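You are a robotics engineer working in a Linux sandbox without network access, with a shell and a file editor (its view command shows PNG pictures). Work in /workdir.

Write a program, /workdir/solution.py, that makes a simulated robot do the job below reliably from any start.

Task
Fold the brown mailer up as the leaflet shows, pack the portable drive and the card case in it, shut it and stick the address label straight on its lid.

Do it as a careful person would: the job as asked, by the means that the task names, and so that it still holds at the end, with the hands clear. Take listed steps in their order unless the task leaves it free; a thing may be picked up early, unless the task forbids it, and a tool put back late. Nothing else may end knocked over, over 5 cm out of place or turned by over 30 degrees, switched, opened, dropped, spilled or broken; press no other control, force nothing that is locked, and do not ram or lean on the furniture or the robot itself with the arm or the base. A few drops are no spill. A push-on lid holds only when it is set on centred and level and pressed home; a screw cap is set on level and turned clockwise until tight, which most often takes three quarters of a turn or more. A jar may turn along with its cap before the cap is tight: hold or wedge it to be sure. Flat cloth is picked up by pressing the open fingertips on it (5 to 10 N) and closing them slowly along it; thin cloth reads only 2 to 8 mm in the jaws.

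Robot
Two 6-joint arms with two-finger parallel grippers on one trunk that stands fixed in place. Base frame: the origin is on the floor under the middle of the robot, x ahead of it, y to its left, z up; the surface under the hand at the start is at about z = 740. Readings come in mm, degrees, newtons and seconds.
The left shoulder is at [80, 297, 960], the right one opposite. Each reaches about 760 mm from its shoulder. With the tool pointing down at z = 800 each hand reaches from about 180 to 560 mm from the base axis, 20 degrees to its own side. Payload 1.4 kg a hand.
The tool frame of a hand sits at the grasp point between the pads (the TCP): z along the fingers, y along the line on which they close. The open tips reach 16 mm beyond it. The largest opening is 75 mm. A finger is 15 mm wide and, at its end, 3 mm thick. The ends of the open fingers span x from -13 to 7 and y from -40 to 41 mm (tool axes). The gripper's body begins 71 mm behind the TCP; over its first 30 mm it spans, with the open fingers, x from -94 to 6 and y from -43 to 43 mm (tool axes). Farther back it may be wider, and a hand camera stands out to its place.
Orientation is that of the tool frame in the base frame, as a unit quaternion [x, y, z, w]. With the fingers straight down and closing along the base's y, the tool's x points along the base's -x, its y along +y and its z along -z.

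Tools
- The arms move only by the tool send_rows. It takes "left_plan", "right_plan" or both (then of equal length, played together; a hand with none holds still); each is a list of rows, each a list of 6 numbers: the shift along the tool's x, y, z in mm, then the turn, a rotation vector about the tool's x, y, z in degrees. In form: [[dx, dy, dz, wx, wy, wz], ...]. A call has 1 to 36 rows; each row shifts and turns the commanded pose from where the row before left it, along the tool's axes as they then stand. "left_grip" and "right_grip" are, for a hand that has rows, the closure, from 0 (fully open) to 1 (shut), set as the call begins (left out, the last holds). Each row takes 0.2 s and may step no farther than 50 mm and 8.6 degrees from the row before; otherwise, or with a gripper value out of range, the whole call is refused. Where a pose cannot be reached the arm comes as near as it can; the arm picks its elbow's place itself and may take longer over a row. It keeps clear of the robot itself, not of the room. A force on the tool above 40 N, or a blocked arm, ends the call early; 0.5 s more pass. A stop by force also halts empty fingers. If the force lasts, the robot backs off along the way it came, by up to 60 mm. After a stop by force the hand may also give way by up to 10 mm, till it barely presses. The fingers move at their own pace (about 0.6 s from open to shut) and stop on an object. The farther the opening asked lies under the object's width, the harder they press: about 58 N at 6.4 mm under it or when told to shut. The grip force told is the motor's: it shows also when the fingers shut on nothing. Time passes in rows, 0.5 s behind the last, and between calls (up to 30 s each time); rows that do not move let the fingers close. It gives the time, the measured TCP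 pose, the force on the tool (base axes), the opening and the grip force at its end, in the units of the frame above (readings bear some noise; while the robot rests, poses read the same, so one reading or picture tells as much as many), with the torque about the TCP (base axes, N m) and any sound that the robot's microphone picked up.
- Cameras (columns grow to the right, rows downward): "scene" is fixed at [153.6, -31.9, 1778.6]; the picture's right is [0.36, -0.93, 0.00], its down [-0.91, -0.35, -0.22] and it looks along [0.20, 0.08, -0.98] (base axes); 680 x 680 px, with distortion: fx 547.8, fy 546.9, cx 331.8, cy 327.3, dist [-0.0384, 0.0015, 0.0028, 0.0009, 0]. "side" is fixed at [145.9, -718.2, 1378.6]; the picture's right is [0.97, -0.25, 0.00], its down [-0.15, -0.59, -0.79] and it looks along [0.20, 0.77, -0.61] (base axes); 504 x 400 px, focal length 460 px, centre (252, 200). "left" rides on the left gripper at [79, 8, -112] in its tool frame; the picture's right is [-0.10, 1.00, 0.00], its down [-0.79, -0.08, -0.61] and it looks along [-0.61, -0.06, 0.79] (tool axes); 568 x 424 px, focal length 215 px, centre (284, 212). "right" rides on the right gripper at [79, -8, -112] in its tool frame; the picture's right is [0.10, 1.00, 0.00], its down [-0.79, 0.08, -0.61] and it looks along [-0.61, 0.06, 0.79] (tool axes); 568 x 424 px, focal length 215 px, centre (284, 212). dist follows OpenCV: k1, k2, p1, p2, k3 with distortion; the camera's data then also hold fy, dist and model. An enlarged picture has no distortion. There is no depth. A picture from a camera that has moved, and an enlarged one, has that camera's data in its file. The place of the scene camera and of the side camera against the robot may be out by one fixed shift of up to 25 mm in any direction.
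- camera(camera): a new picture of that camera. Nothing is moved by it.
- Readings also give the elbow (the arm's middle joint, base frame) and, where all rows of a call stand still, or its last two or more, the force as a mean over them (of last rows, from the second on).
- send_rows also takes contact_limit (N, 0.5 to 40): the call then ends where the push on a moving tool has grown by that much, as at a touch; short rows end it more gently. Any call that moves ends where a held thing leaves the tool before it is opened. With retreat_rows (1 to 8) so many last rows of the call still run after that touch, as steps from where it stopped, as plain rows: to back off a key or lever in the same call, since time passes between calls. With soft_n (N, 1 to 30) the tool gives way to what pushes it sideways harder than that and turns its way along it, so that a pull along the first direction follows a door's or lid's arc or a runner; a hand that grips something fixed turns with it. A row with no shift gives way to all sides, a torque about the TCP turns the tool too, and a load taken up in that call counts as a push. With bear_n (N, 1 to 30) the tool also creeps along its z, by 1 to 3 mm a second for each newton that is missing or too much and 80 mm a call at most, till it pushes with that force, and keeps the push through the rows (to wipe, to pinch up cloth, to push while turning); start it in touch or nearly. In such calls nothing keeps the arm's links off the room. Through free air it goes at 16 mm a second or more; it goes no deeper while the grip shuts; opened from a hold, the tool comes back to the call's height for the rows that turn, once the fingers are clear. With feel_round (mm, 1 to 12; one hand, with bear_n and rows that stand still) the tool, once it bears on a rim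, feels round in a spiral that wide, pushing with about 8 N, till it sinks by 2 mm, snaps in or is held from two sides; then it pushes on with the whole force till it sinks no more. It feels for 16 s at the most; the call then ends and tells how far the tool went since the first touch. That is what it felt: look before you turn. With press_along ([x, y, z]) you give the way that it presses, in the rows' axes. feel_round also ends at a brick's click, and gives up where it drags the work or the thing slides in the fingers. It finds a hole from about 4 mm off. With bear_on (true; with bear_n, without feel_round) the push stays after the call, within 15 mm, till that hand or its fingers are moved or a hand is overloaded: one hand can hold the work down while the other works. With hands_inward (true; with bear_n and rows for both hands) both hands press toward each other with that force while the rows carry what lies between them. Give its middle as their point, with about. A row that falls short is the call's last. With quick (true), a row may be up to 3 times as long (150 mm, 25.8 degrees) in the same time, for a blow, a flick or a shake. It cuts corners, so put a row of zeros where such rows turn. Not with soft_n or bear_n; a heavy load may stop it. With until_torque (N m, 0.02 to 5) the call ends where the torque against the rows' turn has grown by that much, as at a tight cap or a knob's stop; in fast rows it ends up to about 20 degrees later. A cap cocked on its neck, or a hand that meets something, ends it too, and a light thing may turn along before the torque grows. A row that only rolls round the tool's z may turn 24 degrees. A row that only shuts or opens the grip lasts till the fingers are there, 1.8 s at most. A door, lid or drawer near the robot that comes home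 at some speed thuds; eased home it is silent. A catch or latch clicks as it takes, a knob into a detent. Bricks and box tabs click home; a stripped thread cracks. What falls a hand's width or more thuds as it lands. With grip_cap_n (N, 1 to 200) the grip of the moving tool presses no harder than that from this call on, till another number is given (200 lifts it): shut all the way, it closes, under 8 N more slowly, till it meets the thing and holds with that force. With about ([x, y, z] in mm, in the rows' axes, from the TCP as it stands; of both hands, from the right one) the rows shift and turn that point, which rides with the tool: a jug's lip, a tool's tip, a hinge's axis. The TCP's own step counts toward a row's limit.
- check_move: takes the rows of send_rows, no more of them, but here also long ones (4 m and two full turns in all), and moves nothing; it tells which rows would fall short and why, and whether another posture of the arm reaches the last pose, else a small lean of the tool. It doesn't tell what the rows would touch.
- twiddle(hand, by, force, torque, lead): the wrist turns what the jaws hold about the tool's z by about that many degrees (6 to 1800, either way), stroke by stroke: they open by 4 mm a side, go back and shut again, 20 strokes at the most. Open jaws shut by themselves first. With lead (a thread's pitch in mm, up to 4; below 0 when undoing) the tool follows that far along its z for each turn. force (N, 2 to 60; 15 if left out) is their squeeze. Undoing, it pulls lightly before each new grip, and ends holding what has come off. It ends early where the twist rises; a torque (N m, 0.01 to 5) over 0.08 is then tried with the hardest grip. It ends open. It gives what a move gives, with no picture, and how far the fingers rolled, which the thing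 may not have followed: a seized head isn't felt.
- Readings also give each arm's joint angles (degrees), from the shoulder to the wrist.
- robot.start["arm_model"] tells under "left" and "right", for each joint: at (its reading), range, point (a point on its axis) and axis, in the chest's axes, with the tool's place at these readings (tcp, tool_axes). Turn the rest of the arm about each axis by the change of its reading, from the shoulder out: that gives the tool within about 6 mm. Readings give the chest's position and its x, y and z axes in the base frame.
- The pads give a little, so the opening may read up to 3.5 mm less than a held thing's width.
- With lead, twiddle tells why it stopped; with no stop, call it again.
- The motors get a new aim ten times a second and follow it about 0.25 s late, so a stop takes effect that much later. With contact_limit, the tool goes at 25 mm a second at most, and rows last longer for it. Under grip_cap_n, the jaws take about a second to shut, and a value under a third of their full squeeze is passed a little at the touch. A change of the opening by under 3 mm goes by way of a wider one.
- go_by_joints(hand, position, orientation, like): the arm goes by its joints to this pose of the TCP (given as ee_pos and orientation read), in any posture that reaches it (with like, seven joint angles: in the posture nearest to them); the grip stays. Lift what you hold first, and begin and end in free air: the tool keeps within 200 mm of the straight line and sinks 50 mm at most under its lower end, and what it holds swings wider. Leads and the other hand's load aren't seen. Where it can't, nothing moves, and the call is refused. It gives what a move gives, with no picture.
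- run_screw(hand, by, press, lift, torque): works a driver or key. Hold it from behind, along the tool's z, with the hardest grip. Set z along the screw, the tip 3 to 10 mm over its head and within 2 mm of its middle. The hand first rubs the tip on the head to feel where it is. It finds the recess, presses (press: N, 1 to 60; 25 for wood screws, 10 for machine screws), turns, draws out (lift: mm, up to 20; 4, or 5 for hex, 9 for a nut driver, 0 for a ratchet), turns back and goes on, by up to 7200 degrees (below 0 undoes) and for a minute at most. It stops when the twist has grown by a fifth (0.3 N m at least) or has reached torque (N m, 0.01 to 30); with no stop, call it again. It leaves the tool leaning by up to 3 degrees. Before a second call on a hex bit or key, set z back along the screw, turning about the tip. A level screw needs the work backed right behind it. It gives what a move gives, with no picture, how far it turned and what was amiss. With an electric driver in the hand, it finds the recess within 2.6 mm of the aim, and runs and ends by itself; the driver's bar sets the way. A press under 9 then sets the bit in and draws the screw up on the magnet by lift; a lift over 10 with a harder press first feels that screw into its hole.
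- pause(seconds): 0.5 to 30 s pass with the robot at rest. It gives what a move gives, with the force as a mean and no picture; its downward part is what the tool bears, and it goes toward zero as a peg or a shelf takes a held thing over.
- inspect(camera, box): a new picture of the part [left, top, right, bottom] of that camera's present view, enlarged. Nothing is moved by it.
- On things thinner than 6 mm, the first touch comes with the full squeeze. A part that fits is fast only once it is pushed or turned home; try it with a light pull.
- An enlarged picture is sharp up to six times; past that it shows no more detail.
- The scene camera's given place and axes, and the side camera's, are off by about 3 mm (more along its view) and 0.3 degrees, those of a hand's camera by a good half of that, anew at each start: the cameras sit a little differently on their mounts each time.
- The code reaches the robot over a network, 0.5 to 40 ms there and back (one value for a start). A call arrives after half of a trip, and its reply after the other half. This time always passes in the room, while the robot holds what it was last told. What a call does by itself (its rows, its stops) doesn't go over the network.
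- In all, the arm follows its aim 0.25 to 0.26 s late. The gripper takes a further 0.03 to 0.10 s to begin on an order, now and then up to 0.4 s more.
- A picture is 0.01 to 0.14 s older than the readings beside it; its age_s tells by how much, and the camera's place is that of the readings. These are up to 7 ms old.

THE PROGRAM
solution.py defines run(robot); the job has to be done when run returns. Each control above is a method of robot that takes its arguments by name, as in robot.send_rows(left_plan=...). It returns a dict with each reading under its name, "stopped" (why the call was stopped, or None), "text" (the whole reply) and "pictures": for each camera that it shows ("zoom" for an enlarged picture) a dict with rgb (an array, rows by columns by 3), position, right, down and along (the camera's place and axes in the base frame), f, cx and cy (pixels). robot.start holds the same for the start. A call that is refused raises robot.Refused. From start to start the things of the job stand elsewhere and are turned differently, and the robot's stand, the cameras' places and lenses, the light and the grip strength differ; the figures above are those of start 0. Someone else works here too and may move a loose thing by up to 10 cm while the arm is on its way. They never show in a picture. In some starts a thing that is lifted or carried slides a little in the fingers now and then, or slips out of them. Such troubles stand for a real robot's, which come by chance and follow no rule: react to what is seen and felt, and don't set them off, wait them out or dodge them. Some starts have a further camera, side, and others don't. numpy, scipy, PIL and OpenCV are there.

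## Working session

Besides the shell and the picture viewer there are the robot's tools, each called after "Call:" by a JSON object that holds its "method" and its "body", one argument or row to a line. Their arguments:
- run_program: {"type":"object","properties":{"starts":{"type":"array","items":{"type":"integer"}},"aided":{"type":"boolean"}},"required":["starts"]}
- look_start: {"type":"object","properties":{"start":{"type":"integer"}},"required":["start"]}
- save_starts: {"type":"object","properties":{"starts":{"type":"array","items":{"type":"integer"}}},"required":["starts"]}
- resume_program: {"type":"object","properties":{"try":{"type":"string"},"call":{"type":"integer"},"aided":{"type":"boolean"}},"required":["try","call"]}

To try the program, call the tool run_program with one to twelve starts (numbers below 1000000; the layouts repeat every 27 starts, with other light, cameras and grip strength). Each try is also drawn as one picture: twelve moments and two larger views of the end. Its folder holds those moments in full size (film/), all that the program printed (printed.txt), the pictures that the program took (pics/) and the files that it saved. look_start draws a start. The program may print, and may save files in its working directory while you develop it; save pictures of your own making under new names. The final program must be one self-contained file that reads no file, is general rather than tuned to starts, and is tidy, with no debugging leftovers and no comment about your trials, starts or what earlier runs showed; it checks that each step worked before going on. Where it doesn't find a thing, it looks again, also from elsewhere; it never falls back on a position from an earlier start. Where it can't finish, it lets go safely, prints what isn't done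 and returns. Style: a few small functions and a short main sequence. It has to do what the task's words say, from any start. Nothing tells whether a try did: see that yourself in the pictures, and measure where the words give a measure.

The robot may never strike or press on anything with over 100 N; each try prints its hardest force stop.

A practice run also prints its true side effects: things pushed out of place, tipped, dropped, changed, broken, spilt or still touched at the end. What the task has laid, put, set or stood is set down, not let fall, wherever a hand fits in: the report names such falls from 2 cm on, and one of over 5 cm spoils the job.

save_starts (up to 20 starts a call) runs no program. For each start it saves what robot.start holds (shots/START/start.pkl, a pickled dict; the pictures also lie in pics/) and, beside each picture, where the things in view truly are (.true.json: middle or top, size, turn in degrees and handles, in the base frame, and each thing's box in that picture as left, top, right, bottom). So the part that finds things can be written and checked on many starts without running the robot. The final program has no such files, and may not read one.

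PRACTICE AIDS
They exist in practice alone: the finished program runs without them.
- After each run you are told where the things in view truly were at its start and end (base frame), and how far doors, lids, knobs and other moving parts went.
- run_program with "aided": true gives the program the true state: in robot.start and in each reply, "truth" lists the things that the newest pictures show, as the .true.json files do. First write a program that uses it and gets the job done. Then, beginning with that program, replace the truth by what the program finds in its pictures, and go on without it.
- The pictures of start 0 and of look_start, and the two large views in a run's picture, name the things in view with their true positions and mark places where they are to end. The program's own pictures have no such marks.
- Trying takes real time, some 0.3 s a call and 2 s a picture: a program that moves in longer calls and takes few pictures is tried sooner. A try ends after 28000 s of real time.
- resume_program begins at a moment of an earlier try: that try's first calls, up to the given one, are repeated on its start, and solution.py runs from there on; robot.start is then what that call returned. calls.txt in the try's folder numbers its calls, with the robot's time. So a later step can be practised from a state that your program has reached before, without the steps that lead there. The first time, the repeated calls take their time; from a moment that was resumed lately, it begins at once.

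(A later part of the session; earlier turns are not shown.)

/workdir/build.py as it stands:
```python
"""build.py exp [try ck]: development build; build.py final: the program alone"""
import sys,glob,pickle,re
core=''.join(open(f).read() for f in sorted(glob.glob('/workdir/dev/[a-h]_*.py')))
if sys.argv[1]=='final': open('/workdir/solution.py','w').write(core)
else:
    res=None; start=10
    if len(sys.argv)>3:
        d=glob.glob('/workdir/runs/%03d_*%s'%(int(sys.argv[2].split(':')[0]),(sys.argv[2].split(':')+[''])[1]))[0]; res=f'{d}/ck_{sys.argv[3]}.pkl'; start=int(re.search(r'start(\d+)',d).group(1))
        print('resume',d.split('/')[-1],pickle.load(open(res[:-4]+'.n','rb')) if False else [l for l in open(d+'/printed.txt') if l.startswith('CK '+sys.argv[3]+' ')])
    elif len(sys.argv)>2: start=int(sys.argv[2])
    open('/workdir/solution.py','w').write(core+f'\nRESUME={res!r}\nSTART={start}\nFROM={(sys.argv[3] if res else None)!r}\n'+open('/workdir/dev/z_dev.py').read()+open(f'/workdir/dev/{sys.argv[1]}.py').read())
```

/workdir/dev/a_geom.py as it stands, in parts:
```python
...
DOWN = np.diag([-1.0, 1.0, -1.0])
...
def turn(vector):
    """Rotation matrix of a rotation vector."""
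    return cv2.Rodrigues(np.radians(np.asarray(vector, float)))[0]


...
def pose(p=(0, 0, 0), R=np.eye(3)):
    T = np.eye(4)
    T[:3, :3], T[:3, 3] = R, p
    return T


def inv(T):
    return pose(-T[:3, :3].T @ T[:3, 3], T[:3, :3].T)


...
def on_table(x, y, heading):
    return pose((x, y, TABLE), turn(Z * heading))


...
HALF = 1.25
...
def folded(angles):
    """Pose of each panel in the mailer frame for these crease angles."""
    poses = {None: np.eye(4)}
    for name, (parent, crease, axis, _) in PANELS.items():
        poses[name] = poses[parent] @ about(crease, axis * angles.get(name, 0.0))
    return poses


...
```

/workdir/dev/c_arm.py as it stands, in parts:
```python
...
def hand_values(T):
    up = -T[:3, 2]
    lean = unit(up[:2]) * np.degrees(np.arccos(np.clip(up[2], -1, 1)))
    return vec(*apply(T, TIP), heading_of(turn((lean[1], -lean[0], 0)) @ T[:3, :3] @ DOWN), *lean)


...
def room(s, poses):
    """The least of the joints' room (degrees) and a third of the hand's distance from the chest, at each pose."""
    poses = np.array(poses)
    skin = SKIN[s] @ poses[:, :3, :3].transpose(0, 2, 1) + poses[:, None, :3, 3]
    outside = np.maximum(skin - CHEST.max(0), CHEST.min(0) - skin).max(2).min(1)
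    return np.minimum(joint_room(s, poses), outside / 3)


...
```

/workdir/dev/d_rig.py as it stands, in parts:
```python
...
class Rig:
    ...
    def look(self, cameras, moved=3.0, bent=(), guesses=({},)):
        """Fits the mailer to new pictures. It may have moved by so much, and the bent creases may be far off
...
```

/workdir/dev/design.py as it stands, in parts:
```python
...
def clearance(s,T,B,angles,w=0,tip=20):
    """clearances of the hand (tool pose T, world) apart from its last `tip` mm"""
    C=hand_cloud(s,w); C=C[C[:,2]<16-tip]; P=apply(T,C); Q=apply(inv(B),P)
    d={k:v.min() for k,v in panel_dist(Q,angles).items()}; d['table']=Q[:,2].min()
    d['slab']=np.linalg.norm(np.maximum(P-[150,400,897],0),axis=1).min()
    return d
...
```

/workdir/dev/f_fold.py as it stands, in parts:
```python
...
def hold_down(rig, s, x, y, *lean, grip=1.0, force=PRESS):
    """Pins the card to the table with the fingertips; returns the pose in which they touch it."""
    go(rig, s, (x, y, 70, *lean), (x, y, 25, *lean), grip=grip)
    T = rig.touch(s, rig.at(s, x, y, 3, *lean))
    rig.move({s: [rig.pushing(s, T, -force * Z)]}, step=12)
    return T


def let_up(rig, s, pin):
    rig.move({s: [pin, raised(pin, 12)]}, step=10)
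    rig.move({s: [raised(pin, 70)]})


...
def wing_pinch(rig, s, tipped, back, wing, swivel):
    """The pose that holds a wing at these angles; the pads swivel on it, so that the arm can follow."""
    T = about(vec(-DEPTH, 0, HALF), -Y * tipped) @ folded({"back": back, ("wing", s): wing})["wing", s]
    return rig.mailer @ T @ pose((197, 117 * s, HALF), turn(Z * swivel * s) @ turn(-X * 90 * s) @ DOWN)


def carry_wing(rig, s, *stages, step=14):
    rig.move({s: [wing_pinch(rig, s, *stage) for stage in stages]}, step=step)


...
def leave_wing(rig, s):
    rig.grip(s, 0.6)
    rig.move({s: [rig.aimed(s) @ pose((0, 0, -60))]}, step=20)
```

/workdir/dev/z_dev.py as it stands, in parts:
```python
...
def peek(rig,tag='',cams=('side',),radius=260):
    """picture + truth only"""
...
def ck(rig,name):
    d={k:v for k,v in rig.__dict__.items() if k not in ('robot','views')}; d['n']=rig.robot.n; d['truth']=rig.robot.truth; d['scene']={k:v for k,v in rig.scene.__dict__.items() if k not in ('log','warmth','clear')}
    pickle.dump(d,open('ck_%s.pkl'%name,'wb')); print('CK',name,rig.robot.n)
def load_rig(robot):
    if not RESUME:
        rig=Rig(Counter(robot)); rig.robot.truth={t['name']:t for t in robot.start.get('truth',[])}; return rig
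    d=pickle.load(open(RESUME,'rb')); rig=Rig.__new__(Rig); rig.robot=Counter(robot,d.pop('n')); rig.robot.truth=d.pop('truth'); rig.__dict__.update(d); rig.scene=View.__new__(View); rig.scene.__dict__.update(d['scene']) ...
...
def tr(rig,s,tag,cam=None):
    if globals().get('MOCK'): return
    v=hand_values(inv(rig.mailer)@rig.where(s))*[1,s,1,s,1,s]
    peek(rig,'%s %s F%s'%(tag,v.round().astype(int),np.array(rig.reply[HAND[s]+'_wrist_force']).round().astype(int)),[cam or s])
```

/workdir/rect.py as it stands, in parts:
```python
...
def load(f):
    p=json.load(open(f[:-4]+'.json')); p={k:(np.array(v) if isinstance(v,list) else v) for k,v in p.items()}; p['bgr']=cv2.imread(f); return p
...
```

```bash
cd /workdir; cat dev/design.py dev/mock.py v.py tab.py; ls runs | tail -8; ls start0/pics; python3 tab.py | head -40
```

```text
import glob
for f in sorted(glob.glob('/workdir/dev/[a-h]_*.py'))+['/workdir/dev/util.py']: exec(open(f).read())
from scipy.spatial import ConvexHull
def surface(part,sp):
    H=ConvexHull(part+np.random.default_rng(0).normal(0,1e-3,part.shape)); out=[]
    for a,b,c in part[H.simplices]:
        n=int(max(np.linalg.norm(a-b),np.linalg.norm(a-c),np.linalg.norm(b-c))/sp)+1
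        out+=[a+(b-a)*i/n+(c-a)*j/n for i in range(n+1) for j in range(n+1-i)]
    out=np.array(out); _,k=np.unique((out/sp).round(),axis=0,return_index=True); return out[k]
_c={}
def hand_cloud(s,w):
    if (s,w) not in _c:
        T=hand(400,0,800); P=[apply(inv(T),p) for p in arm_parts(s,T,w)[:8]]
        _c[s,w]=np.vstack([surface(p,sp) for p,sp in zip(P,(4,9,4,9,12,16,10,9))])
    return _c[s,w]
def link_cloud(s,T): return np.vstack([surface(p,30) for p in arm_parts(s,T,0)[9:]])
FIELD={}
for n,p in PANELS.items():
    m=np.ones((900,900),np.uint8); cv2.fillPoly(m,[(p[3][:,:2]+400).round().astype(np.int32)],0); FIELD[n]=cv2.distanceTransform(m,cv2.DIST_L2,5)
def panel_dist(P,angles,names=None):
    poses=folded(angles); out={}
    for n in names or PANELS:
        q=apply(inv(poses[n]),P); i=np.clip(q[...,:2]+400.5,0,899).astype(int)
        out[n]=np.hypot(FIELD[n][i[...,1],i[...,0]],q[...,2]-HALF)-HALF
    return out
def clearance(s,T,B,angles,w=0,tip=20):
    """clearances of the hand (tool pose T, world) apart from its last `tip` mm"""
    C=hand_cloud(s,w); C=C[C[:,2]<16-tip]; P=apply(T,C); Q=apply(inv(B),P)
    d={k:v.min() for k,v in panel_dist(Q,angles).items()}; d['table']=Q[:,2].min()
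    d['slab']=np.linalg.norm(np.maximum(P-[150,400,897],0),axis=1).min()
    return d
def render(B,angles,hands,eye,look,f=700,size=(480,400),extra=()):
    z=unit(vec(*look)-eye); x=unit(np.cross(z,Z)); R=np.stack([x,np.cross(z,x),z],1); Ci=inv(B@pose(eye,R))
    W,H=size; im=np.full((H,W,3),235,np.uint8); zb=np.full((H,W),1e9); tris=[]
    poses=folded(angles)
    for n,p in PANELS.items(): tris.append((apply(B@poses[n],p[3]),(60,130,190)))
    parts=[(p,(90,90,90) if s>0 else (130,90,70)) for s,T,w in hands for p in arm_parts(s,T,w)]+[(p,(60,60,200)) for p in extra]
    for p,col in parts:
        for t in p[ConvexHull(p+np.random.default_rng(0).normal(0,1e-3,p.shape)).simplices]: tris.append((t,col))
    yy,xx=np.mgrid[:H,:W]; ray=np.stack([(xx-W/2)/f,(yy-H/2)/f,xx*0+1],-1)
    for t,col in tris:
        q=apply(Ci,t)
        if q[:,2].min()<30: continue
        n=unit(np.cross(q,np.roll(q,-1,0)).sum(0)); px=(q[:,:2]/q[:,2:]*f+[W/2,H/2]).astype(np.int32)
        m=np.zeros((H,W),np.uint8); cv2.fillPoly(m,[px],1)
        if len(t)>3: cv2.polylines(m,[px],True,2)
        k=m>0; d=(n@q[0])/(ray[k]@n+1e-9); d=np.clip(d,q[:,2].min(),q[:,2].max()); ok=d<zb[k]; idx=tuple(a[ok] for a in np.nonzero(k))
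        zb[idx]=d[ok]; im[idx]=np.clip(np.array(col)*(0.6+0.7*abs(n@unit(vec(.3,.6,.7))))*np.where(m[idx]==2,0.4,1)[:,None],0,255)
    return im
def search(s,B,way,w=0,tip=20,alist=range(-150,91,15),leanmax=60,want=12,prefer=None,other=None,ignore=()):
    """way: list of (tip xyz, angles); Viterbi over orientations"""
    O=np.array([(a,lx,ly) for a in alist for lx in range(-60,61,10) for ly in range(-60,61,10) if np.hypot(lx,ly)<=leanmax],float)
    R=np.array([hand(0,0,0,s*a,lx,s*ly) for a,lx,ly in O]); C=hand_cloud(s,w); C=C[C[:,2]<16-tip][::3]; costs=[]
    for k,(p,ang) in enumerate(way):
        T=R.copy(); T[:,:3,3]+=vec(*p)*[1,s,1]; room=joint_room(s,B@T); ok=room>3
        Q=C@T[ok,:3,:3].transpose(0,2,1)+T[ok,None,:3,3]
        d=np.min([v.min(1) for n,v in panel_dist(Q,ang).items() if n not in ignore]+[Q[...,2].min(1)],0)
        P=apply(B,Q); d=np.minimum(d,np.linalg.norm(np.maximum(P-[150,400,897],0),axis=2).min(1)-10)
        if other is not None:
            from scipy.spatial import cKDTree
            d=np.minimum(d,cKDTree(other).query(P[:,::3],distance_upper_bound=40)[0].min(1)-10)
        c=np.full(len(O),1e4); c[ok]=np.maximum(want-d,0)**2*2+np.maximum(15-room[ok],0)**2*.5+np.hypot(O[ok,1],O[ok,2])*.05+(d<0)*200
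        if prefer: c+=prefer(k,O)
        costs.append(c)
    D=((O[:,None]-O[None])**2).sum(2)*0.01; tot=costs[0]; back=[]
    for c in costs[1:]: M=tot[None]+D; back.append(M.argmin(1)); tot=c+M.min(1)
    i=[tot.argmin()]
    for b in back[::-1]: i.append(b[i[-1]])
    res=[np.r_[p,O[j]] for (p,_),j in zip(way,i[::-1])]
    show(s,B,res,[a for _,a in way],w,tip); return res
def mh(s,v): return hand(*(np.array(v,float)*[1,s,1,s,1,s]))
def nm(k): return k if isinstance(k,str) else ''.join(w[0] for w in k[0].split())+('L' if k[1]>0 else 'R')
def show(s,B,vals,angs,w=0,tip=20):
    for v,ang in zip(vals,angs):
        T=B@mh(s,v); d=clearance(s,T,B,ang,w,tip); k=sorted(d,key=d.get)[:3]
        print(np.round(v).astype(int),'room %.0f'%joint_room(s,[T])[0],joints_for(s,T[None])[0].round().astype(int),' '.join('%s %.0f'%(nm(n),d[n]) for n in k))
"""kinematic dry run of solution.py: catches python errors, joint limits and near misses"""
import sys,pickle,numpy as np,os,copy
src=open('/workdir/solution.py').read(); G={}; os.makedirs('/tmp/mock',exist_ok=True); os.chdir('/tmp/mock'); exec(compile(src,'solution.py','exec'),G); globals().update({k:v for k,v in G.items() if not k.startswith('__')})
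exec(open('/workdir/dev/util.py').read())
class Mock:
    class Refused(Exception): pass
    def __init__(m):
        m.start=pickle.load(open(f'/workdir/shots/{START}/start.pkl','rb')); m.start['truth']=list(shot_truth(START)[1].values())
        m.r=dict(pickle.load(open(RESUME,'rb'))['reply'] if RESUME else m.start); m.r['text']=''; m.r.pop('pictures',None); m.t=0
        m.T={s:pose(m.r[h+'_ee_pos'],Rotation.from_quat(m.r[h+'_orientation']).as_matrix()) for s,h in HAND.items()}; m.n=0
    def out(m):
        for s,h in HAND.items(): m.r[h+'_ee_pos']=m.T[s][:3,3].tolist(); m.r[h+'_orientation']=Rotation.from_matrix(m.T[s][:3,:3]).as_quat().tolist()
        return dict(m.r)
    def send_rows(m,**k):
        from scipy.spatial import cKDTree
        n=max(len(v) for a,v in k.items() if a.endswith('plan')); assert n<=36; m.t+=n*.2+.5; m.n+=1; worst={}
        for i in range(n):
            for s,h in HAND.items():
                if h+'_grip' in k: m.r[h+'_grip_width']=75*(1-k[h+'_grip'])
                if h+'_plan' in k:
                    r=np.array(k[h+'_plan'][i]); assert np.linalg.norm(r[:3])<=50 and np.linalg.norm(r[3:])<=8.6,r
                    m.T[s]=m.T[s]@pose(r[:3],turn(r[3:]))
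            C={s:cloud(s,m.T[s],m.r[HAND[s]+'_grip_width']) for s in HAND}
            d={'hands':cKDTree(C[1]).query(C[-1],distance_upper_bound=60)[0].min()}
            for s in HAND:
                P=C[s][:NH[s]]; d['slab'+HAND[s][0]]=np.linalg.norm(np.maximum(np.c_[P[:,0]-150,abs(P[:,1])-400,P[:,2]-897],0),axis=1).min(); d['room'+HAND[s][0]]=joint_room(s,[m.T[s]])[0]*2
                far=np.linalg.norm(P-m.T[s][:3,3],axis=1)>60; d['table'+HAND[s][0]]=P[far,2].min()-740
            for a,v in d.items(): worst[a]=min(worst.get(a,1e9),v)
        bad={a:round(v) for a,v in worst.items() if v<14}
        if bad: print('  NEAR',sys._getframe(3).f_code.co_name,sys._getframe(3).f_lineno,bad)
        return m.out()
    def camera(m,camera): m.n+=1; return {'pictures':{camera:m.start['pictures'].get(camera,m.start['pictures']['scene'])},'text':''}
    def inspect(m,camera,box): m.n+=1; return {'pictures':{'zoom':m.start['pictures']['scene']},'text':''}
    def pause(m,seconds): m.t+=seconds; return m.out()
d=open('/workdir/dev/design.py').read(); exec(d[d.index('from scipy.spatial import ConvexHull'):d.index('FIELD={}')]); NH={}
def cloud(s,T,w):
    P=apply(T,hand_cloud(s,int(round(w/15))*15)[::4]); NH[s]=len(P); F=joint_frames(s,T)
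    return np.vstack([P]+[apply(F[i],[(x,y,z) for z in np.arange(0,L,25) for x in (-r,r) for y in (-r,r)]) for i,L,r in ((2,252,34),(3,100,32))])
def fake_look(rig,cameras,*a,guesses=({},),**k): rig.angles.update(guesses[0]); rig.views=[]; return 1.0
G['Rig'].touch=lambda rig,s,T,*a,**k:(rig.move({s:[T]}),T)[1]; G['Rig'].look=fake_look; G['peek']=lambda *a,**k:None; G['say']=lambda *a,**k:None; G['MOCK']=True
m=Mock(); G['run'](m); print('mock ok: %.0f s, %d calls'%(m.t,m.n))
"""v.py run pattern cols scale: montage of a run's saved pictures"""
import sys,glob,cv2,numpy as np
d=sorted(glob.glob('/workdir/runs/%03d_*%s'%(int(sys.argv[1].split(':')[0]),(sys.argv[1].split(':')+[''])[1])))[0]
fs=sum([sorted(glob.glob(d+'/'+p+'.jpg')) for p in sys.argv[2].split(',')],[]); cols=int(sys.argv[3]); W=int(sys.argv[4]); ims=[]
for f in fs:
    i=cv2.imread(f); i=cv2.resize(i,None,fx=W/i.shape[1],fy=W/i.shape[1],interpolation=cv2.INTER_AREA); cv2.putText(i,f.split('/')[-1][:-4],(3,14),0,0.45,(0,255,255),1); ims.append(i)
rows=[ims[k:k+cols] for k in range(0,len(ims),cols)]
M=np.vstack([np.hstack([np.pad(i,((0,max(j.shape[0] for j in r)-i.shape[0]),(0,0),(0,0))) for i in r]+[np.zeros((max(j.shape[0] for j in r),W*(cols-len(r)),3),np.uint8)]) for r in rows])
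cv2.imwrite('/workdir/m.png',M)
import json,sys,pickle,numpy as np
for s in range(40):
    seen={}
    for c in ['scene','side','left','right']:
        try:
            for t in json.load(open(f'shots/{s}/pics/000_{c}.true.json'))['things']:
                seen[t['name']]=t
        except FileNotFoundError: pass
    d=pickle.load(open(f'shots/{s}/start.pkl','rb'))
    o=f'{s:2d} '
    for n in ['brown mailer','portable drive','card case','address label']:
        t=seen.get(n)
        o+=(' | '+' '.join('%4d'%v for v in t['centre'])+' s'+','.join('%d'%v for v in t['size'])+' y%4d'%t['yaw']) if t else ' | -'
    print(o, d['pictures']['scene']['position'].round(), d['chest position'], [n for n in seen if 'brown mailer' not in n and n not in ('portable drive','card case','address label')])
034_start10
035_start10
036_start10
037_start10
038_start10
039_start10
040_start10
041_start10
000_left.json
000_left.png
000_right.json
000_right.png
000_scene.json
000_scene.png
000_side.json
000_side.png
 0  |  272   53  741 s196,123,3 y-111 |  406  312  749 s92,54,18 y -96 |  206  290  748 s72,46,17 y-143 |  452 -295  815 s70,90,0 y-113 [ 154.  -32. 1779.] [-0.1, 0.0, 960.1] []
 1  |  344  -11  741 s196,123,3 y-120 |  437  258  749 s92,54,18 y 163 |  556  289  748 s72,46,17 y 151 |  480 -385  815 s70,90,0 y -72 [ 261.  221. 1791.] [-0.0, -0.2, 959.9] []
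 2  |  403    4  741 s196,123,3 y-114 |  400  346  749 s92,54,18 y -39 |  639  327  748 s72,46,17 y -47 |  447 -313  815 s70,90,0 y -59 [ 146. -244. 1774.] [0.2, -0.1, 959.8] ['purple receipt tray', 'yellow tab', 'label feeder', 'white receipt tray', 'green tab']
 3  |  403 -113  741 s196,123,3 y-104 |  542  182  749 s92,54,18 y 175 |  433  234  748 s72,46,17 y   1 |  520 -426  815 s70,90,0 y-100 [ 206. -130. 1788.] [0.1, -0.0, 960.0] []
 4  |  378  -70  741 s196,123,3 y -84 |  368  294  749 s92,54,18 y-139 |  547  204  748 s72,46,17 y -45 |  530 -338  815 s70,90,0 y -78 [ 518.   28. 1759.] [0.0, -0.1, 959.9] []
 5  |  281 -129  741 s196,123,3 y -89 |  320  276  749 s92,54,18 y -84 |  411   79  748 s72,46,17 y  82 |  379 -441  815 s70,90,0 y -84 [-126. -245. 2052.] [0.0, 0.1, 960.1] []
 6  |  291  -68  741 s196,123,3 y -83 |  287  225  749 s92,54,18 y  56 |  484  177  748 s72,46,17 y -31 |  428 -402  815 s70,90,0 y -70 [ 229.  -93. 1772.] [-0.1, 0.1, 960.1] []
 7  |  273  -30  741 s196,123,3 y -56 |  301  253  749 s92,54,18 y -35 |  461  330  748 s72,46,17 y -52 |  419 -412  815 s70,90,0 y-104 [ 365.   49. 1824.] [-0.2, -0.1, 960.1] []
 8  |  425 -101  741 s196,123,3 y-115 |  513  216  749 s92,54,18 y-132 |  627  162  748 s72,46,17 y -90 |  444 -459  815 s70,90,0 y -61 [ 301.  139. 1823.] [-0.1, 0.1, 960.0] []
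 9  |  392  158  741 s196,123,3 y-116 |  354  428  749 s92,54,18 y-162 |  674  297  748 s72,46,17 y -25 |  420 -326  815 s70,90,0 y -66 [ -12. -166. 2105.] [0.1, 0.1, 960.0] []
10  |  397  -44  741 s196,123,3 y -90 |  362  283  749 s92,54,18 y -15 |  584  210  748 s72,46,17 y 147 |  527 -394  815 s70,90,0 y -88 [ 245.  -80. 1800.] [0.2, -0.2, 960.0] []
11  |  416  -71  741 s196,123,3 y -68 |  424  233  749 s92,54,18 y  61 |  323  293  748 s72,46,17 y  60 |  595 -437  815 s70,90,0 y -61 [  46. -115. 1766.] [0.2, 0.1, 960.1] []
12  |  381 -165  741 s196,123,3 y -65 |  399  198  749 s92,54,18 y -52 |  540  107  748 s72,46,17 y-118 |  569 -391  815 s70,90,0 y -92 [ 276.  -82. 1735.] [-0.1, 0.1, 959.9] []
13  |  353 -158  741 s196,123,3 y -96 |  575  100  749 s92,54,18 y -40 |  331  190  748 s72,46,17 y  18 |  415 -452  815 s70,90,0 y-112 [ 131. -276. 1750.] [0.1, -0.1, 960.1] []
14  |  462  -17  741 s196,123,3 y -87 |  465  260  749 s92,54,18 y  18 |  666  205  748 s72,46,17 y -58 |  607 -422  815 s70,90,0 y-118 [  97. -251. 2066.] [-0.1, 0.1, 960.0] []
15  |  368  -25  741 s196,123,3 y -89 |  479  281  749 s92,54,18 y  64 |  354  359  748 s72,46,17 y 172 |  379 -401  815 s70,90,0 y -73 [ 164.   36. 1814.] [-0.1, -0.0, 959.9] []
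16  |  317   56  741 s196,123,3 y -92 |  606  262  749 s92,54,18 y -62 |  496  349  748 s72,46,17 y-157 |  505 -278  815 s70,90,0 y-106 [ 282.  -90. 1759.] [0.0, -0.2, 959.9] []
17  |  377 -102  741 s196,123,3 y -80 |  297  257  749 s92,54,18 y  34 |  523  148  748 s72,46,17 y  61 |  476 -432  815 s70,90,0 y -92 [ 190. -198. 1786.] [-0.1, -0.1, 959.7] []
18  |  282 -119  741 s196,123,3 y -95 |  401  221  749 s92,54,18 y 125 |  289  329  748 s72,46,17 y 128 |  491 -303  815 s70,90,0 y-124 [ 214.  283. 1740.] [0.0, -0.2, 960.1] []
19  |  341  -99  741 s196,123,3 y -79 |  513  307  749 s92,54,18 y  43 |  434  203  748 s72,46,17 y  22 |  488 -336  815 s70,90,0 y -98 [  48.   19. 1707.] [-0.0, -0.0, 960.2] ['label feeder']
20  |  412  -22  741 s196,123,3 y -77 |  405  276  749 s92,54,18 y  18 |  615  345  748 s72,46,17 y -71 |  522 -383  815 s70,90,0 y -91 [ 373.   14. 1807.] [0.2, 0.0, 959.9] []
21  |  403   48  741 s196,123,3 y-124 |  409  285  749 s92,54,18 y-118 |  567  292  748 s72,46,17 y  13 |  542 -365  815 s70,90,0 y -58 [ 503. -114. 1776.] [-0.0, -0.1, 960.0] []
22  |  321 -113  741 s196,123,3 y -64 |  279  159  749 s92,54,18 y 173 |  492  266  748 s72,46,17 y 137 |  415 -512  815 s70,90,0 y -77 [ 211. -228. 1833.] [0.0, 0.1, 960.1] []
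23  |  363 -161  741 s196,123,3 y -87 |  282  264  749 s92,54,18 y  84 |  442  268  748 s72,46,17 y-168 |  477 -413  815 s70,90,0 y -85 [ 217.  -94. 1807.] [0.1, -0.1, 960.0] []
24  |  224 -161  741 s196,123,3 y -90 |  224  128  749 s92,54,18 y-130 |  488  110  748 s72,46,17 y 178 |  342 -538  815 s70,90,0 y -62 [ 372. -842. 1530.] [0.1, -0.0, 960.0] []
25  |  283 -102  741 s196,123,3 y -69 |  305  259  749 s92,54,18 y-114 |  430  191  748 s72,46,17 y -58 |  393 -465  815 s70,90,0 y-115 [  74. -227. 1758.] [0.2, 0.1, 960.1] []
26  |  270  -78  741 s196,123,3 y-103 |  247  194  749 s92,54,18 y-140 |  506  100  748 s72,46,17 y -31 |  460 -423  815 s70,90,0 y -70 [ 174. -163. 1782.] [-0.1, -0.1, 959.9] []
27  |  272   53  741 s196,123,3 y-111 |  406  312  749 s92,54,18 y -96 |  206  290  748 s72,46,17 y-143 |  452 -295  815 s70,90,0 y-113 [  58. -136. 2109.] [0.0, 0.1, 960.3] []
28  |  344  -11  741 s196,123,3 y-120 |  437  258  749 s92,54,18 y 163 |  556  289  748 s72,46,17 y 151 |  480 -385  815 s70,90,0 y -72 [ 125.   17. 2125.] [0.0, -0.1, 960.0] []
29  |  403    4  741 s196,123,3 y-114 |  400  346  749 s92,54,18 y -39 |  639  327  748 s72,46,17 y -47 |  447 -313  815 s70,90,0 y -59 [  28.   34. 2076.] [0.1, 0.2, 960.0] []
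30  |  403 -113  741 s196,123,3 y-104 |  542  182  749 s92,54,18 y 175 |  433  234  748 s72,46,17 y   1 |  520 -426  815 s70,90,0 y-100 [ 329.  -76. 1773.] [0.0, 0.0, 960.0] []
31  |  378  -70  741 s196,123,3 y -84 |  368  294  749 s92,54,18 y-139 |  547  204  748 s72,46,17 y -45 |  530 -338  815 s70,90,0 y -78 [ 222. -114. 1744.] [0.2, 0.1, 959.9] []
32  |  281 -129  741 s196,123,3 y -89 |  320  276  749 s92,54,18 y -84 |  411   79  748 s72,46,17 y  82 |  379 -441  815 s70,90,0 y -84 [ 208.  -74. 1793.] [-0.1, -0.1, 960.0] []
33  |  291  -68  741 s196,123,3 y -83 |  287  225  749 s92,54,18 y  56 |  484  177  748 s72,46,17 y -31 |  428 -402  815 s70,90,0 y -70 [ 184.  -44. 1764.] [-0.1, 0.0, 960.0] []
34  |  273  -30  741 s196,123,3 y -56 |  301  253  749 s92,54,18 y -35 |  461  330  748 s72,46,17 y -52 |  419 -412  815 s70,90,0 y-104 [ 151. -118. 1815.] [0.1, 0.1, 959.9] []
35  |  425 -101  741 s196,123,3 y-115 |  513  216  749 s92,54,18 y-132 |  627  162  748 s72,46,17 y -90 |  444 -459  815 s70,90,0 y -61 [ 264.   11. 1831.] [-0.2, 0.0, 959.9] []
36  |  392  158  741 s196,123,3 y-116 |  354  428  749 s92,54,18 y-162 |  674  297  748 s72,46,17 y -25 |  420 -326  815 s70,90,0 y -66 [  46.  328. 2110.] [-0.0, -0.0, 960.2] []
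37  |  397  -44  741 s196,123,3 y -90 |  362  283  749 s92,54,18 y -15 |  584  210  748 s72,46,17 y 147 |  527 -394  815 s70,90,0 y -88 [ 154. -118. 1772.] [0.1, -0.1, 960.1] []
38  |  416  -71  741 s196,123,3 y -68 |  424  233  749 s92,54,18 y  61 |  323  293  748 s72,46,17 y  60 |  595 -437  815 s70,90,0 y -61 [  40.  -62. 1764.] [-0.2, -0.0, 960.0] []
39  |  381 -165  741 s196,123,3 y -65 |  399  198  749 s92,54,18 y -52 |  540  107  748 s72,46,17 y-118 |  569 -391  815 s70,90,0 y -92 [ 184. -214. 1702.] [-0.0, 0.0, 960.1] []
```

View /workdir/start0/pics/000_scene.png

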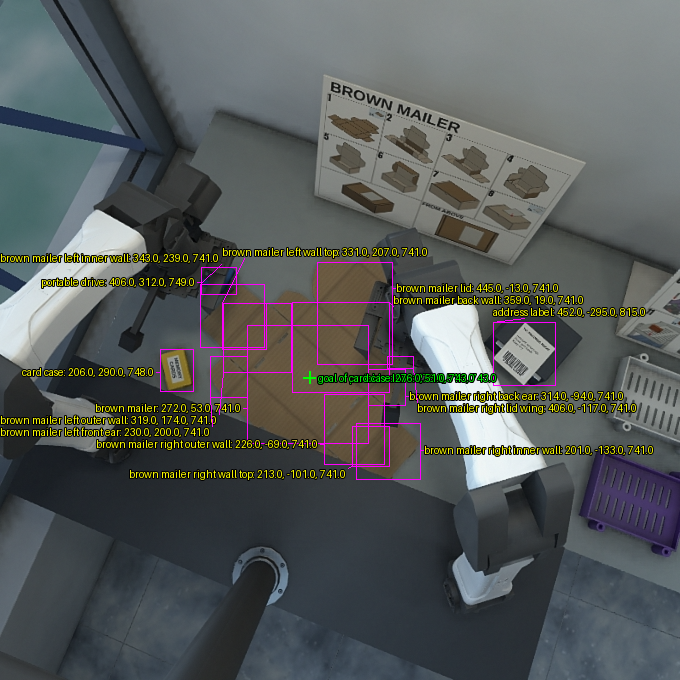

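```bash
cd /workdir; ls runs/001*/ runs/001*/pics runs/002*/pics 2>/dev/null | head -60; ls pics; cat runs/041_start10/printed.txt | cut -c1-220 | tail -30; cat shots/10/pics/000_scene.true.json | python3 -c "
import json,sys
d=json.load(sys.stdin)
for t in d['things']: print(t)
print({k:v for k,v in d.items() if k!='things'})"
```

```text
59 tip [ 59 103 228 -40 -28  60] F[3 0 0]  box [398.1 -43.5  -0.1] true 374 -46 793 -2 t56 front=1/56 back=-0/5 wL=20/34
65 look[-1, 'scene'] q0.96 box [398.7 -52.4  -0.7] true 400 -52 741 -1 t0 front=24/25 lid=3/3 wL=37/37
CK tipped 65
  TXT 74 the right forearm leant on something, up to 7 N
75 up [  50  113  126 -105   -7   49] F[6 8 3]  box [398.7 -52.4  -0.7] true 404 -53 741 -3 t0 front=24/25 back=-1/92 lid=3/12 wL=37/-1
  TXT 76 the right forearm leant on something, up to 6 N
83 look[1, -1, 'scene'] q0.88 box [402.9 -52.9  -3. ] true 405 -53 742 -3 t0 front=25/25 back=39/39 wL=17/16
CK back1 83
93 under [189  72  53  -7 -12  57] F[-4  4  3]  box [402.9 -52.9  -3. ] true 405 -53 746 -3 t3 front=25/? back=39/34 wL=17/35
95 50 [144  69  97  -3  -2  55] F[ 4 -1  0]  box [402.9 -52.9  -3. ] true 405 -54 759 -3 t7 front=25/? back=34/52 wL=35/25
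97 70 [110  69 107  -1   3  50] F[2 5 2]  box [402.9 -52.9  -3. ] true 405 -54 761 -3 t8 front=25/? back=52/63 wL=25/28 tR=3/4
99 90 [ 85  75 100  -2   3  45] F[10 14  7]  box [402.9 -52.9  -3. ] true 403 -55 755 -3 t6 front=25/? back=63/74 lid=-3/-12 wL=28/36 tR=4/3
101 105 [65 77 76 -2  2 43] F[10 15 10]  box [402.9 -52.9  -3. ] true 384 -67 742 1 t0 front=25/? back=74/68 lid=-12/-11 wL=36/53 tR=3/-1
103 120 [32 65 48 -1  7 43] F[-1  2  1]  box [402.9 -52.9  -3. ] true 376 -71 742 4 t0 front=25/? back=68/86 lid=-11/0 wL=53/24
105 135 [25 64 30 -1  7 40] F[ 3  0 -1]  box [402.9 -52.9  -3. ] true 369 -71 742 6 t0 front=25/? back=86/78 wL=24/24
107 150 [10 69 13 -1  8 37] F[0 2 1]  box [402.9 -52.9  -3. ] true 362 -71 742 8 t0 front=25/? back=78/78 wL=24/24
109 165 [10 73  0 -1  7 34] F[5 2 4]  box [402.9 -52.9  -3. ] true 360 -72 742 9 t0 front=25/? back=78/75 wL=24/24
111 175 [10 73 -3 -1  7 34] F[ 1  7 15]  box [402.9 -52.9  -3. ] true 360 -72 742 9 t0 front=25/? back=75/74 wL=24/24
118 look[1, -1, 'scene'] q0.08 box [402.9 -52.9  -3. ] true 361 -69 742 9 t0 front=25/? back=74/? wL=24/24
CK back2 118
119 end  box [402.9 -52.9  -3. ] true 361 -69 742 9 t0 front=25/? back=74/? wL=24/24
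{'name': 'brown mailer', 'centre': [397.0, -44.0, 741.0], 'size': [196.0, 123.0, 3.0], 'yaw': -90.0, 'tilt': 0, 'foot_top_z': [740.0, 743.0], 'box': [295, 323, 373, 405]}
{'name': 'portable drive', 'centre': [362.0, 283.0, 749.0], 'size': [92.0, 54.0, 18.0], 'yaw': -15.0, 'tilt': 0, 'foot_top_z': [740.0, 758.0], 'box': [187, 294, 232, 339]}
{'name': 'brown mailer inside', 'top': [401.0, -44.0, 743.0], 'size': [152.0, 96.0], 'yaw': -90.0}
{'name': 'card case', 'centre': [584.0, 210.0, 748.0], 'size': [72.0, 46.0, 17.0], 'yaw': 147.0, 'tilt': 0, 'foot_top_z': [740.0, 757.0], 'box': [267, 230, 303, 262]}
{'name': 'address label', 'centre': [527.0, -394.0, 815.0], 'size': [70.0, 90.0, 0.0], 'yaw': -88.0, 'tilt': 0, 'foot_top_z': [814.0, 816.0], 'box': [510, 355, 558, 410]}
{'name': 'brown mailer right front ear', 'centre': [304.0, -166.0, 741.0], 'handles': [[308.0, -188.0, 741.0]], 'moves': 'turns', 'axis': [-1.0, 0.01, 0.0], 'pivot': [302.0, -139.0, 741.0], 'now': -0.0, 'shut_open': [90.0, 0.0], 'box': [364, 424, 386, 446]}
{'name': 'brown mailer front wall', 'centre': [304.0, -44.0, 741.0], 'moves': 'turns', 'axis': [0.01, 1.0, 0.0], 'pivot': [335.0, -44.0, 741.0], 'now': 0.0, 'shut_open': [90.0, 0.0], 'box': [283, 373, 371, 441]}
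{'name': 'brown mailer right outer wall', 'centre': [396.0, -174.0, 741.0], 'moves': 'turns', 'axis': [-1.0, 0.01, 0.0], 'pivot': [396.0, -142.0, 741.0], 'now': 0.0, 'shut_open': [90.0, 0.0]}
{'name': 'brown mailer right wall top', 'centre': [396.0, -209.0, 741.0], 'moves': 'turns', 'axis': [-1.0, 0.01, 0.0], 'pivot': [396.0, -205.0, 741.0], 'now': 0.0, 'shut_open': [90.0, 0.0]}
{'name': 'brown mailer right inner wall', 'centre': [395.0, -243.0, 741.0], 'handles': [[395.0, -267.0, 741.0]], 'moves': 'turns', 'axis': [-1.0, 0.01, 0.0], 'pivot': [396.0, -212.0, 741.0], 'now': 0.0, 'shut_open': [90.0, 0.0], 'box': [439, 383, 456, 419]}
{'name': 'brown mailer right back ear', 'centre': [488.0, -167.0, 741.0], 'handles': [[483.0, -189.0, 741.0]], 'moves': 'turns', 'axis': [-1.0, 0.01, 0.0], 'pivot': [490.0, -140.0, 741.0], 'now': 0.0, 'shut_open': [90.0, 0.0], 'box': [414, 339, 433, 365]}
{'name': 'brown mailer back wall', 'centre': [490.0, -45.0, 741.0], 'moves': 'turns', 'axis': [-0.01, -1.0, 0.0], 'pivot': [458.0, -45.0, 741.0], 'now': -0.0, 'shut_open': [90.0, 0.0], 'box': [323, 300, 381, 348]}
{'name': 'brown mailer left front ear', 'centre': [306.0, 79.0, 741.0], 'handles': [[310.0, 101.0, 741.0]], 'moves': 'turns', 'axis': [1.0, -0.01, 0.0], 'pivot': [303.0, 51.0, 741.0], 'now': -0.0, 'shut_open': [90.0, 0.0], 'box': [264, 364, 296, 399]}
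{'name': 'brown mailer left outer wall', 'centre': [397.0, 86.0, 741.0], 'moves': 'turns', 'axis': [1.0, -0.01, 0.0], 'pivot': [397.0, 54.0, 741.0], 'now': 0.0, 'shut_open': [90.0, 0.0], 'box': [269, 311, 321, 372]}
{'name': 'brown mailer left wall top', 'centre': [397.0, 121.0, 741.0], 'moves': 'turns', 'axis': [1.0, -0.01, 0.0], 'pivot': [397.0, 117.0, 741.0], 'now': 0.0, 'shut_open': [90.0, 0.0], 'box': [268, 311, 295, 359]}
{'name': 'brown mailer right lid wing', 'centre': [581.0, -156.0, 741.0], 'handles': [[594.0, -178.0, 741.0]], 'moves': 'turns', 'axis': [-1.0, 0.01, 0.0], 'pivot': [579.0, -132.0, 741.0], 'now': 0.0, 'shut_open': [90.0, 0.0], 'box': [413, 292, 449, 336]}
{'time_s': 0.0}
```

```bash
cd /workdir; cat dev/util.py | head -40; cat > t.py <<'E'
exec(open('dev/design.py').read())
def flap_pinch(B,s,back,flap,swivel,v=30,lid=0):
    T=folded({'back':back,'lid':lid,'flap':flap})['flap']
    return B@T@pose((272,v*s,HALF),turn(Y*90)@turn(X*-swivel*s)@turn(Z*-90*s)@DOWN)
for x0,y0 in ((400,-50),(340,-50),(440,-50),(400,50),(400,-130)):
  B=on_table(x0,y0,0); print(x0,y0)
  for back in (90,100,110,120,135,150,165):
    o=[]
    for sw in (0,20,40):
        ok=[f for f in range(-100,50,5) if room(-1,[flap_pinch(B,-1,back,f,sw)])[0]>5]
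        o.append((sw,min(ok),max(ok)) if ok else None)
    print('  ',back,o,hand_values(inv(B)@flap_pinch(B,-1,back,0,20)).round())
E
python3 t.py
```

```text
import json,glob,pickle,sys,os
np.set_printoptions(precision=1, suppress=True, linewidth=200)
def loadpic(f):
    p=json.load(open(f[:-4]+'.json')); p={k:(np.array(v) if isinstance(v,list) else v) for k,v in p.items()}; p['rgb']=cv2.imread(f)[...,::-1].copy(); return p
def true_box(things):
    seen={t['name']:t for t in things}
    m=seen['brown mailer']; a=m['yaw']+90; A=[];B=[]
    return on_table(*m['centre'][:2],a)
def shot_truth(s):
    th=[]
    for f in glob.glob(f'/workdir/shots/{s}/pics/*.true.json'): th+=json.load(open(f))['things']
    seen={t['name']:t for t in th}
    C={'back wall':(93.2,0),'front wall':(-92.7,0),'lid':(184.5,0)}
    for s_,n in ((1,'left '),(-1,'right ')):
        C.update({n+'back ear':(91.7,122.5*s_),n+'front ear':(-91.7,122.5*s_),n+'inner wall':(0,199.1*s_),n+'outer wall':(0,130*s_),n+'wall top':(0,164.9*s_),n+'lid wing':(185.8,110.2*s_)})
    A=[(0,0)];B=[seen['brown mailer']['centre'][:2]]
    for k,v in C.items():
        if 'brown mailer '+k in seen: A.append(v);B.append(seen['brown mailer '+k]['centre'][:2])
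    A=np.array(A,float);B=np.array(B);a=A-A.mean(0);b=B-B.mean(0)
    h=np.degrees(np.arctan2(np.sum(a[:,0]*b[:,1]-a[:,1]*b[:,0]),np.sum(a*b)))
    c=B.mean(0)-turn(Z*h)[:2,:2]@A.mean(0)
    return on_table(*c,h),seen
def draw(view,T,angles,im=None,col=(0,255,0),scale=1):
    im=cv2.resize(view.rgb[...,::-1].copy(),None,fx=scale,fy=scale,interpolation=cv2.INTER_CUBIC) if im is None else im
    poses=folded(angles)
    for n,p in PANELS.items():
        q=(view.pixels(apply(T@poses[n],p[3]))+.5)*scale-.5
        cv2.polylines(im,[(np.clip(q,-5000,5000)*16).astype(np.int32)],True,col,1,cv2.LINE_AA,4)
    return im
def tile(ims,cols,out='/workdir/m.png'):
    h=max(i.shape[0] for i in ims); w=max(i.shape[1] for i in ims)
    M=np.zeros(((len(ims)+cols-1)//cols*h,cols*w,3),np.uint8)
    for k,i in enumerate(ims): M[k//cols*h:k//cols*h+i.shape[0],k%cols*w:k%cols*w+i.shape[1]]=i
    cv2.imwrite(out,M)
400 -50
   90 [(0, 10, 45), (20, 0, 45), (40, -10, 45)] [ 62. -25. 197.  90.  -0. -20.]
   100 [(0, -5, 45), (20, -15, 45), (40, -25, 45)] [ 28. -25. 194.  92. -10. -20.]
   110 [(0, -20, 45), (20, -30, 45), (40, -40, 45)] [ -5. -25. 185.  94. -19. -20.]
   120 [(0, -35, 45), (20, -45, 45), (40, -60, 40)] [-36. -25. 171.  95. -29. -21.]
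   135 [(0, -60, 20), (20, -70, 15), (40, -85, 10)] [-77. -25. 139.  98. -43. -22.]
   150 [(0, -85, -10), (20, -95, -20), (40, -100, -20)] [-108.  -25.   99.  102.  -57.  -24.]
   165 [(0, -100, -40), (20, -100, -50), (40, -100, -50)] [-127.  -25.   52.  105.  -71.  -27.]
340 -50
   90 [(0, 0, 45), (20, -10, 45), (40, -20, 45)] [ 62. -25. 197.  90.  -0. -20.]
   100 [(0, -10, 45), (20, -25, 45), (40, -35, 45)] [ 28. -25. 194.  92. -10. -20.]
   110 [(0, -25, 45), (20, -40, 45), (40, -50, 45)] [ -5. -25. 185.  94. -19. -20.]
   120 [(0, -45, 40), (20, -55, 35), (40, -70, 25)] [-36. -25. 171.  95. -29. -21.]
   135 [(0, -70, 0), (20, -80, -5), (40, -95, 0)] [-77. -25. 139.  98. -43. -22.]
   150 [(0, -95, -45), (20, -100, -45), (40, -100, -45)] [-108.  -25.   99.  102.  -57.  -24.]
   165 [(0, -100, -75), (20, -100, -75), (40, -100, -75)] [-127.  -25.   52.  105.  -71.  -27.]
440 -50
   90 [(0, 15, 45), (20, 5, 45), (40, -5, 45)] [ 62. -25. 197.  90.  -0. -20.]
   100 [(0, 0, 45), (20, -10, 45), (40, -20, 45)] [ 28. -25. 194.  92. -10. -20.]
   110 [(0, -15, 45), (20, -25, 45), (40, -35, 45)] [ -5. -25. 185.  94. -19. -20.]
   120 [(0, -30, 45), (20, -40, 45), (40, -50, 45)] [-36. -25. 171.  95. -29. -21.]
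   135 [(0, -55, 25), (20, -65, 20), (40, -75, 20)] [-77. -25. 139.  98. -43. -22.]
   150 [(0, -80, 0), (20, -90, -5), (40, -100, -5)] [-108.  -25.   99.  102.  -57.  -24.]
   165 [(0, -100, -30), (20, -100, -35), (40, -100, -35)] [-127.  -25.   52.  105.  -71.  -27.]
400 50
   90 [(0, 20, 45), (20, 5, 45), (40, -10, 45)] [ 62. -25. 197.  90.  -0. -20.]
   100 [(0, 5, 45), (20, -10, 45), (40, -25, 45)] [ 28. -25. 194.  92. -10. -20.]
   110 [(0, -10, 45), (20, -25, 45), (40, -45, 45)] [ -5. -25. 185.  94. -19. -20.]
   120 [(0, -25, 45), (20, -45, 45), (40, -60, 45)] [-36. -25. 171.  95. -29. -21.]
   135 [(0, -50, 20), (20, -70, 15), (40, -90, 10)] [-77. -25. 139.  98. -43. -22.]
   150 [(0, -75, -10), (20, -95, -20), (40, -100, -20)] [-108.  -25.   99.  102.  -57.  -24.]
   165 [(0, -100, -40), (20, -100, -50), (40, -100, -50)] [-127.  -25.   52.  105.  -71.  -27.]
400 -130
   90 [(0, 5, 45), (20, -5, 45), (40, -10, 45)] [ 62. -25. 197.  90.  -0. -20.]
   100 [(0, -10, 45), (20, -15, 45), (40, -20, 45)] [ 28. -25. 194.  92. -10. -20.]
   110 [(0, -25, 45), (20, -30, 45), (40, -35, 45)] [ -5. -25. 185.  94. -19. -20.]
   120 [(0, -40, 45), (20, -45, 35), (40, -50, 25)] [-36. -25. 171.  95. -29. -21.]
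   135 [(0, -65, 20), (20, -70, 10), (40, -75, 0)] [-77. -25. 139.  98. -43. -22.]
   150 [(0, -90, -10), (20, -95, -20), (40, -100, -25)] [-108.  -25.   99.  102.  -57.  -24.]
   165 [(0, -100, -40), (20, -100, -50), (40, -100, -50)] [-127.  -25.   52.  105.  -71.  -27.]
```

```bash
cd /workdir; cat > t.py <<'E'
exec(open('dev/design.py').read())
class R_: pass
for x0,y0 in ((400,-50),(400,-130),(400,50)):
  rig=R_(); rig.mailer=B=on_table(x0,y0,0); print(x0,y0)
  for back in (90,105,120,135,150,165):
    o=[]
    for wing in (0,-15,-30,-45,-60):
        ok=[sw for sw in range(-70,71,5) if room(1,[T:=wing_pinch(rig,1,0,back,wing,sw)])[0]>6 and clearance(1,T,B,{'back':back,('wing',1):wing})['table']>10]
        o.append((wing,min(ok),max(ok)) if ok else None)
    print('  ',back,o)
print(hand_values(inv(B)@wing_pinch(rig,1,0,150,-45,-20)).round())
E
python3 t.py
```

```text
400 -50
   90 [(0, -70, 0), (-15, -70, -15), (-30, -70, -55), None, None]
   105 [(0, -70, -5), (-15, -70, -10), (-30, -70, -30), (-45, -70, -55), None]
   120 [(0, -70, -5), (-15, -70, -5), (-30, -70, -25), (-45, -70, -45), None]
   135 [(0, -70, -15), (-15, -70, -5), (-30, -70, -25), (-45, -70, -40), (-60, -70, -65)]
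   150 [None, (-15, -45, -5), (-30, -55, -25), (-45, -65, -40), (-60, -70, -55)]
   165 [None, None, (-30, -30, -25), None, None]
400 -130
   90 [(0, -70, 0), (-15, -70, -10), None, None, None]
   105 [(0, -70, 0), (-15, -70, -5), (-30, -70, -15), (-45, -70, -40), (-60, -70, -65)]
   120 [(0, -70, -5), (-15, -70, 0), (-30, -70, -10), (-45, -70, -30), (-60, -70, -55)]
   135 [(0, -70, -15), (-15, -70, 5), (-30, -70, -5), (-45, -70, -25), (-60, -70, -45)]
   150 [None, (-15, -45, 10), (-30, -55, -5), (-45, -65, -20), (-60, -70, -35)]
   165 [None, (-15, 0, 10), (-30, -30, -10), (-45, -35, -20), (-60, -40, -35)]
400 50
   90 [(0, -70, -10), (-15, -70, -35), (-30, -70, -60), None, None]
   105 [(0, -70, -15), (-15, -70, -35), (-30, -70, -55), None, None]
   120 [(0, -70, -15), (-15, -70, -35), (-30, -70, -50), None, None]
   135 [(0, -70, -15), (-15, -70, -35), (-30, -70, -50), (-45, -70, -70), None]
   150 [(0, -15, -15), (-15, -35, -30), (-30, -55, -45), (-45, -65, -65), None]
   165 [None, None, None, None, None]
[ -46.   98.   75. -160.    2.   42.]
```

```bash
cd /workdir; cat > dev/x4.py <<'E'
def run(robot):
    rig=load_rig(robot); s=1
    pin=hold_down(rig,-s,-10,80,-120,-20,40,force=16)
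    UP=((0,15,34,15),(0,30,32,8),(0,45,28,-2),(0,60,22,-15),(0,75,12,-27),(0,90,0,-37),(0,105,-10,-38))
    carry_wing(rig,s,*UP); tr(rig,s,'up','side')
    carry_wing(rig,s,(0,85,0,-35),(0,65,5,-22),(0,50,10,-10),step=20); let_up(rig,-s,pin); tr(rig,s,'relaxed','side'); ck(rig,'relaxed')
    pin=hold_down(rig,-s,0,195,0,0,20,grip=0)
    carry_wing(rig,s,(0,65,5,-22),(0,85,0,-35))
    for st in ((0,105,-10,-38),(0,120,-15,-38),(0,135,-22,-38),(0,150,-30,-40),(0,160,-30,-34)):
        carry_wing(rig,s,st); tr(rig,s,str(st[1]),'side')
    ck(rig,'over')
    carry_wing(rig,s,(0,150,-30,-40),(0,135,-22,-38),(0,120,-15,-38),(0,105,-10,-38),(0,90,0,-38),(0,78,5,-30),step=20); tr(rig,s,'back','side')
    leave_wing(rig,s); let_up(rig,-s,pin)
    rig.look([s,-s,'scene'],moved=8,bent=['back','lid',('wing',s)],guesses=({'back':72,('wing',s):0},)); ck(rig,'back2')
    peek(rig,'end',['sidez'])
E
python3 build.py x4 41 tipped; python3 dev/mock.py
```

```text
resume 041_start10 ['CK tipped 65\n']
CK relaxed 72
  NEAR hold_down 567 {'tabler': 13}
  NEAR carry_wing 600 {'tabler': 13}
  NEAR carry_wing 600 {'tabler': 13}
  NEAR carry_wing 600 {'tabler': 13}
  NEAR carry_wing 600 {'tabler': 13}
  NEAR carry_wing 600 {'tabler': 13}
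  NEAR carry_wing 600 {'tabler': 13}
CK over 81
  NEAR carry_wing 600 {'tabler': 13}
  NEAR grip 481 {'tabler': 13}
  NEAR leave_wing 613 {'tabler': 13}
CK back2 86
mock ok: 39 s, 21 calls
```

```bash
cd /workdir; sed -i 's/-s,0,195,0,0,20,grip=0/-s,0,195,-90,0,35,grip=0/' dev/x4.py; python3 build.py x4 41 tipped; python3 dev/mock.py
```

```text
resume 041_start10 ['CK tipped 65\n']
CK relaxed 72
CK over 81
CK back2 86
mock ok: 36 s, 21 calls
```

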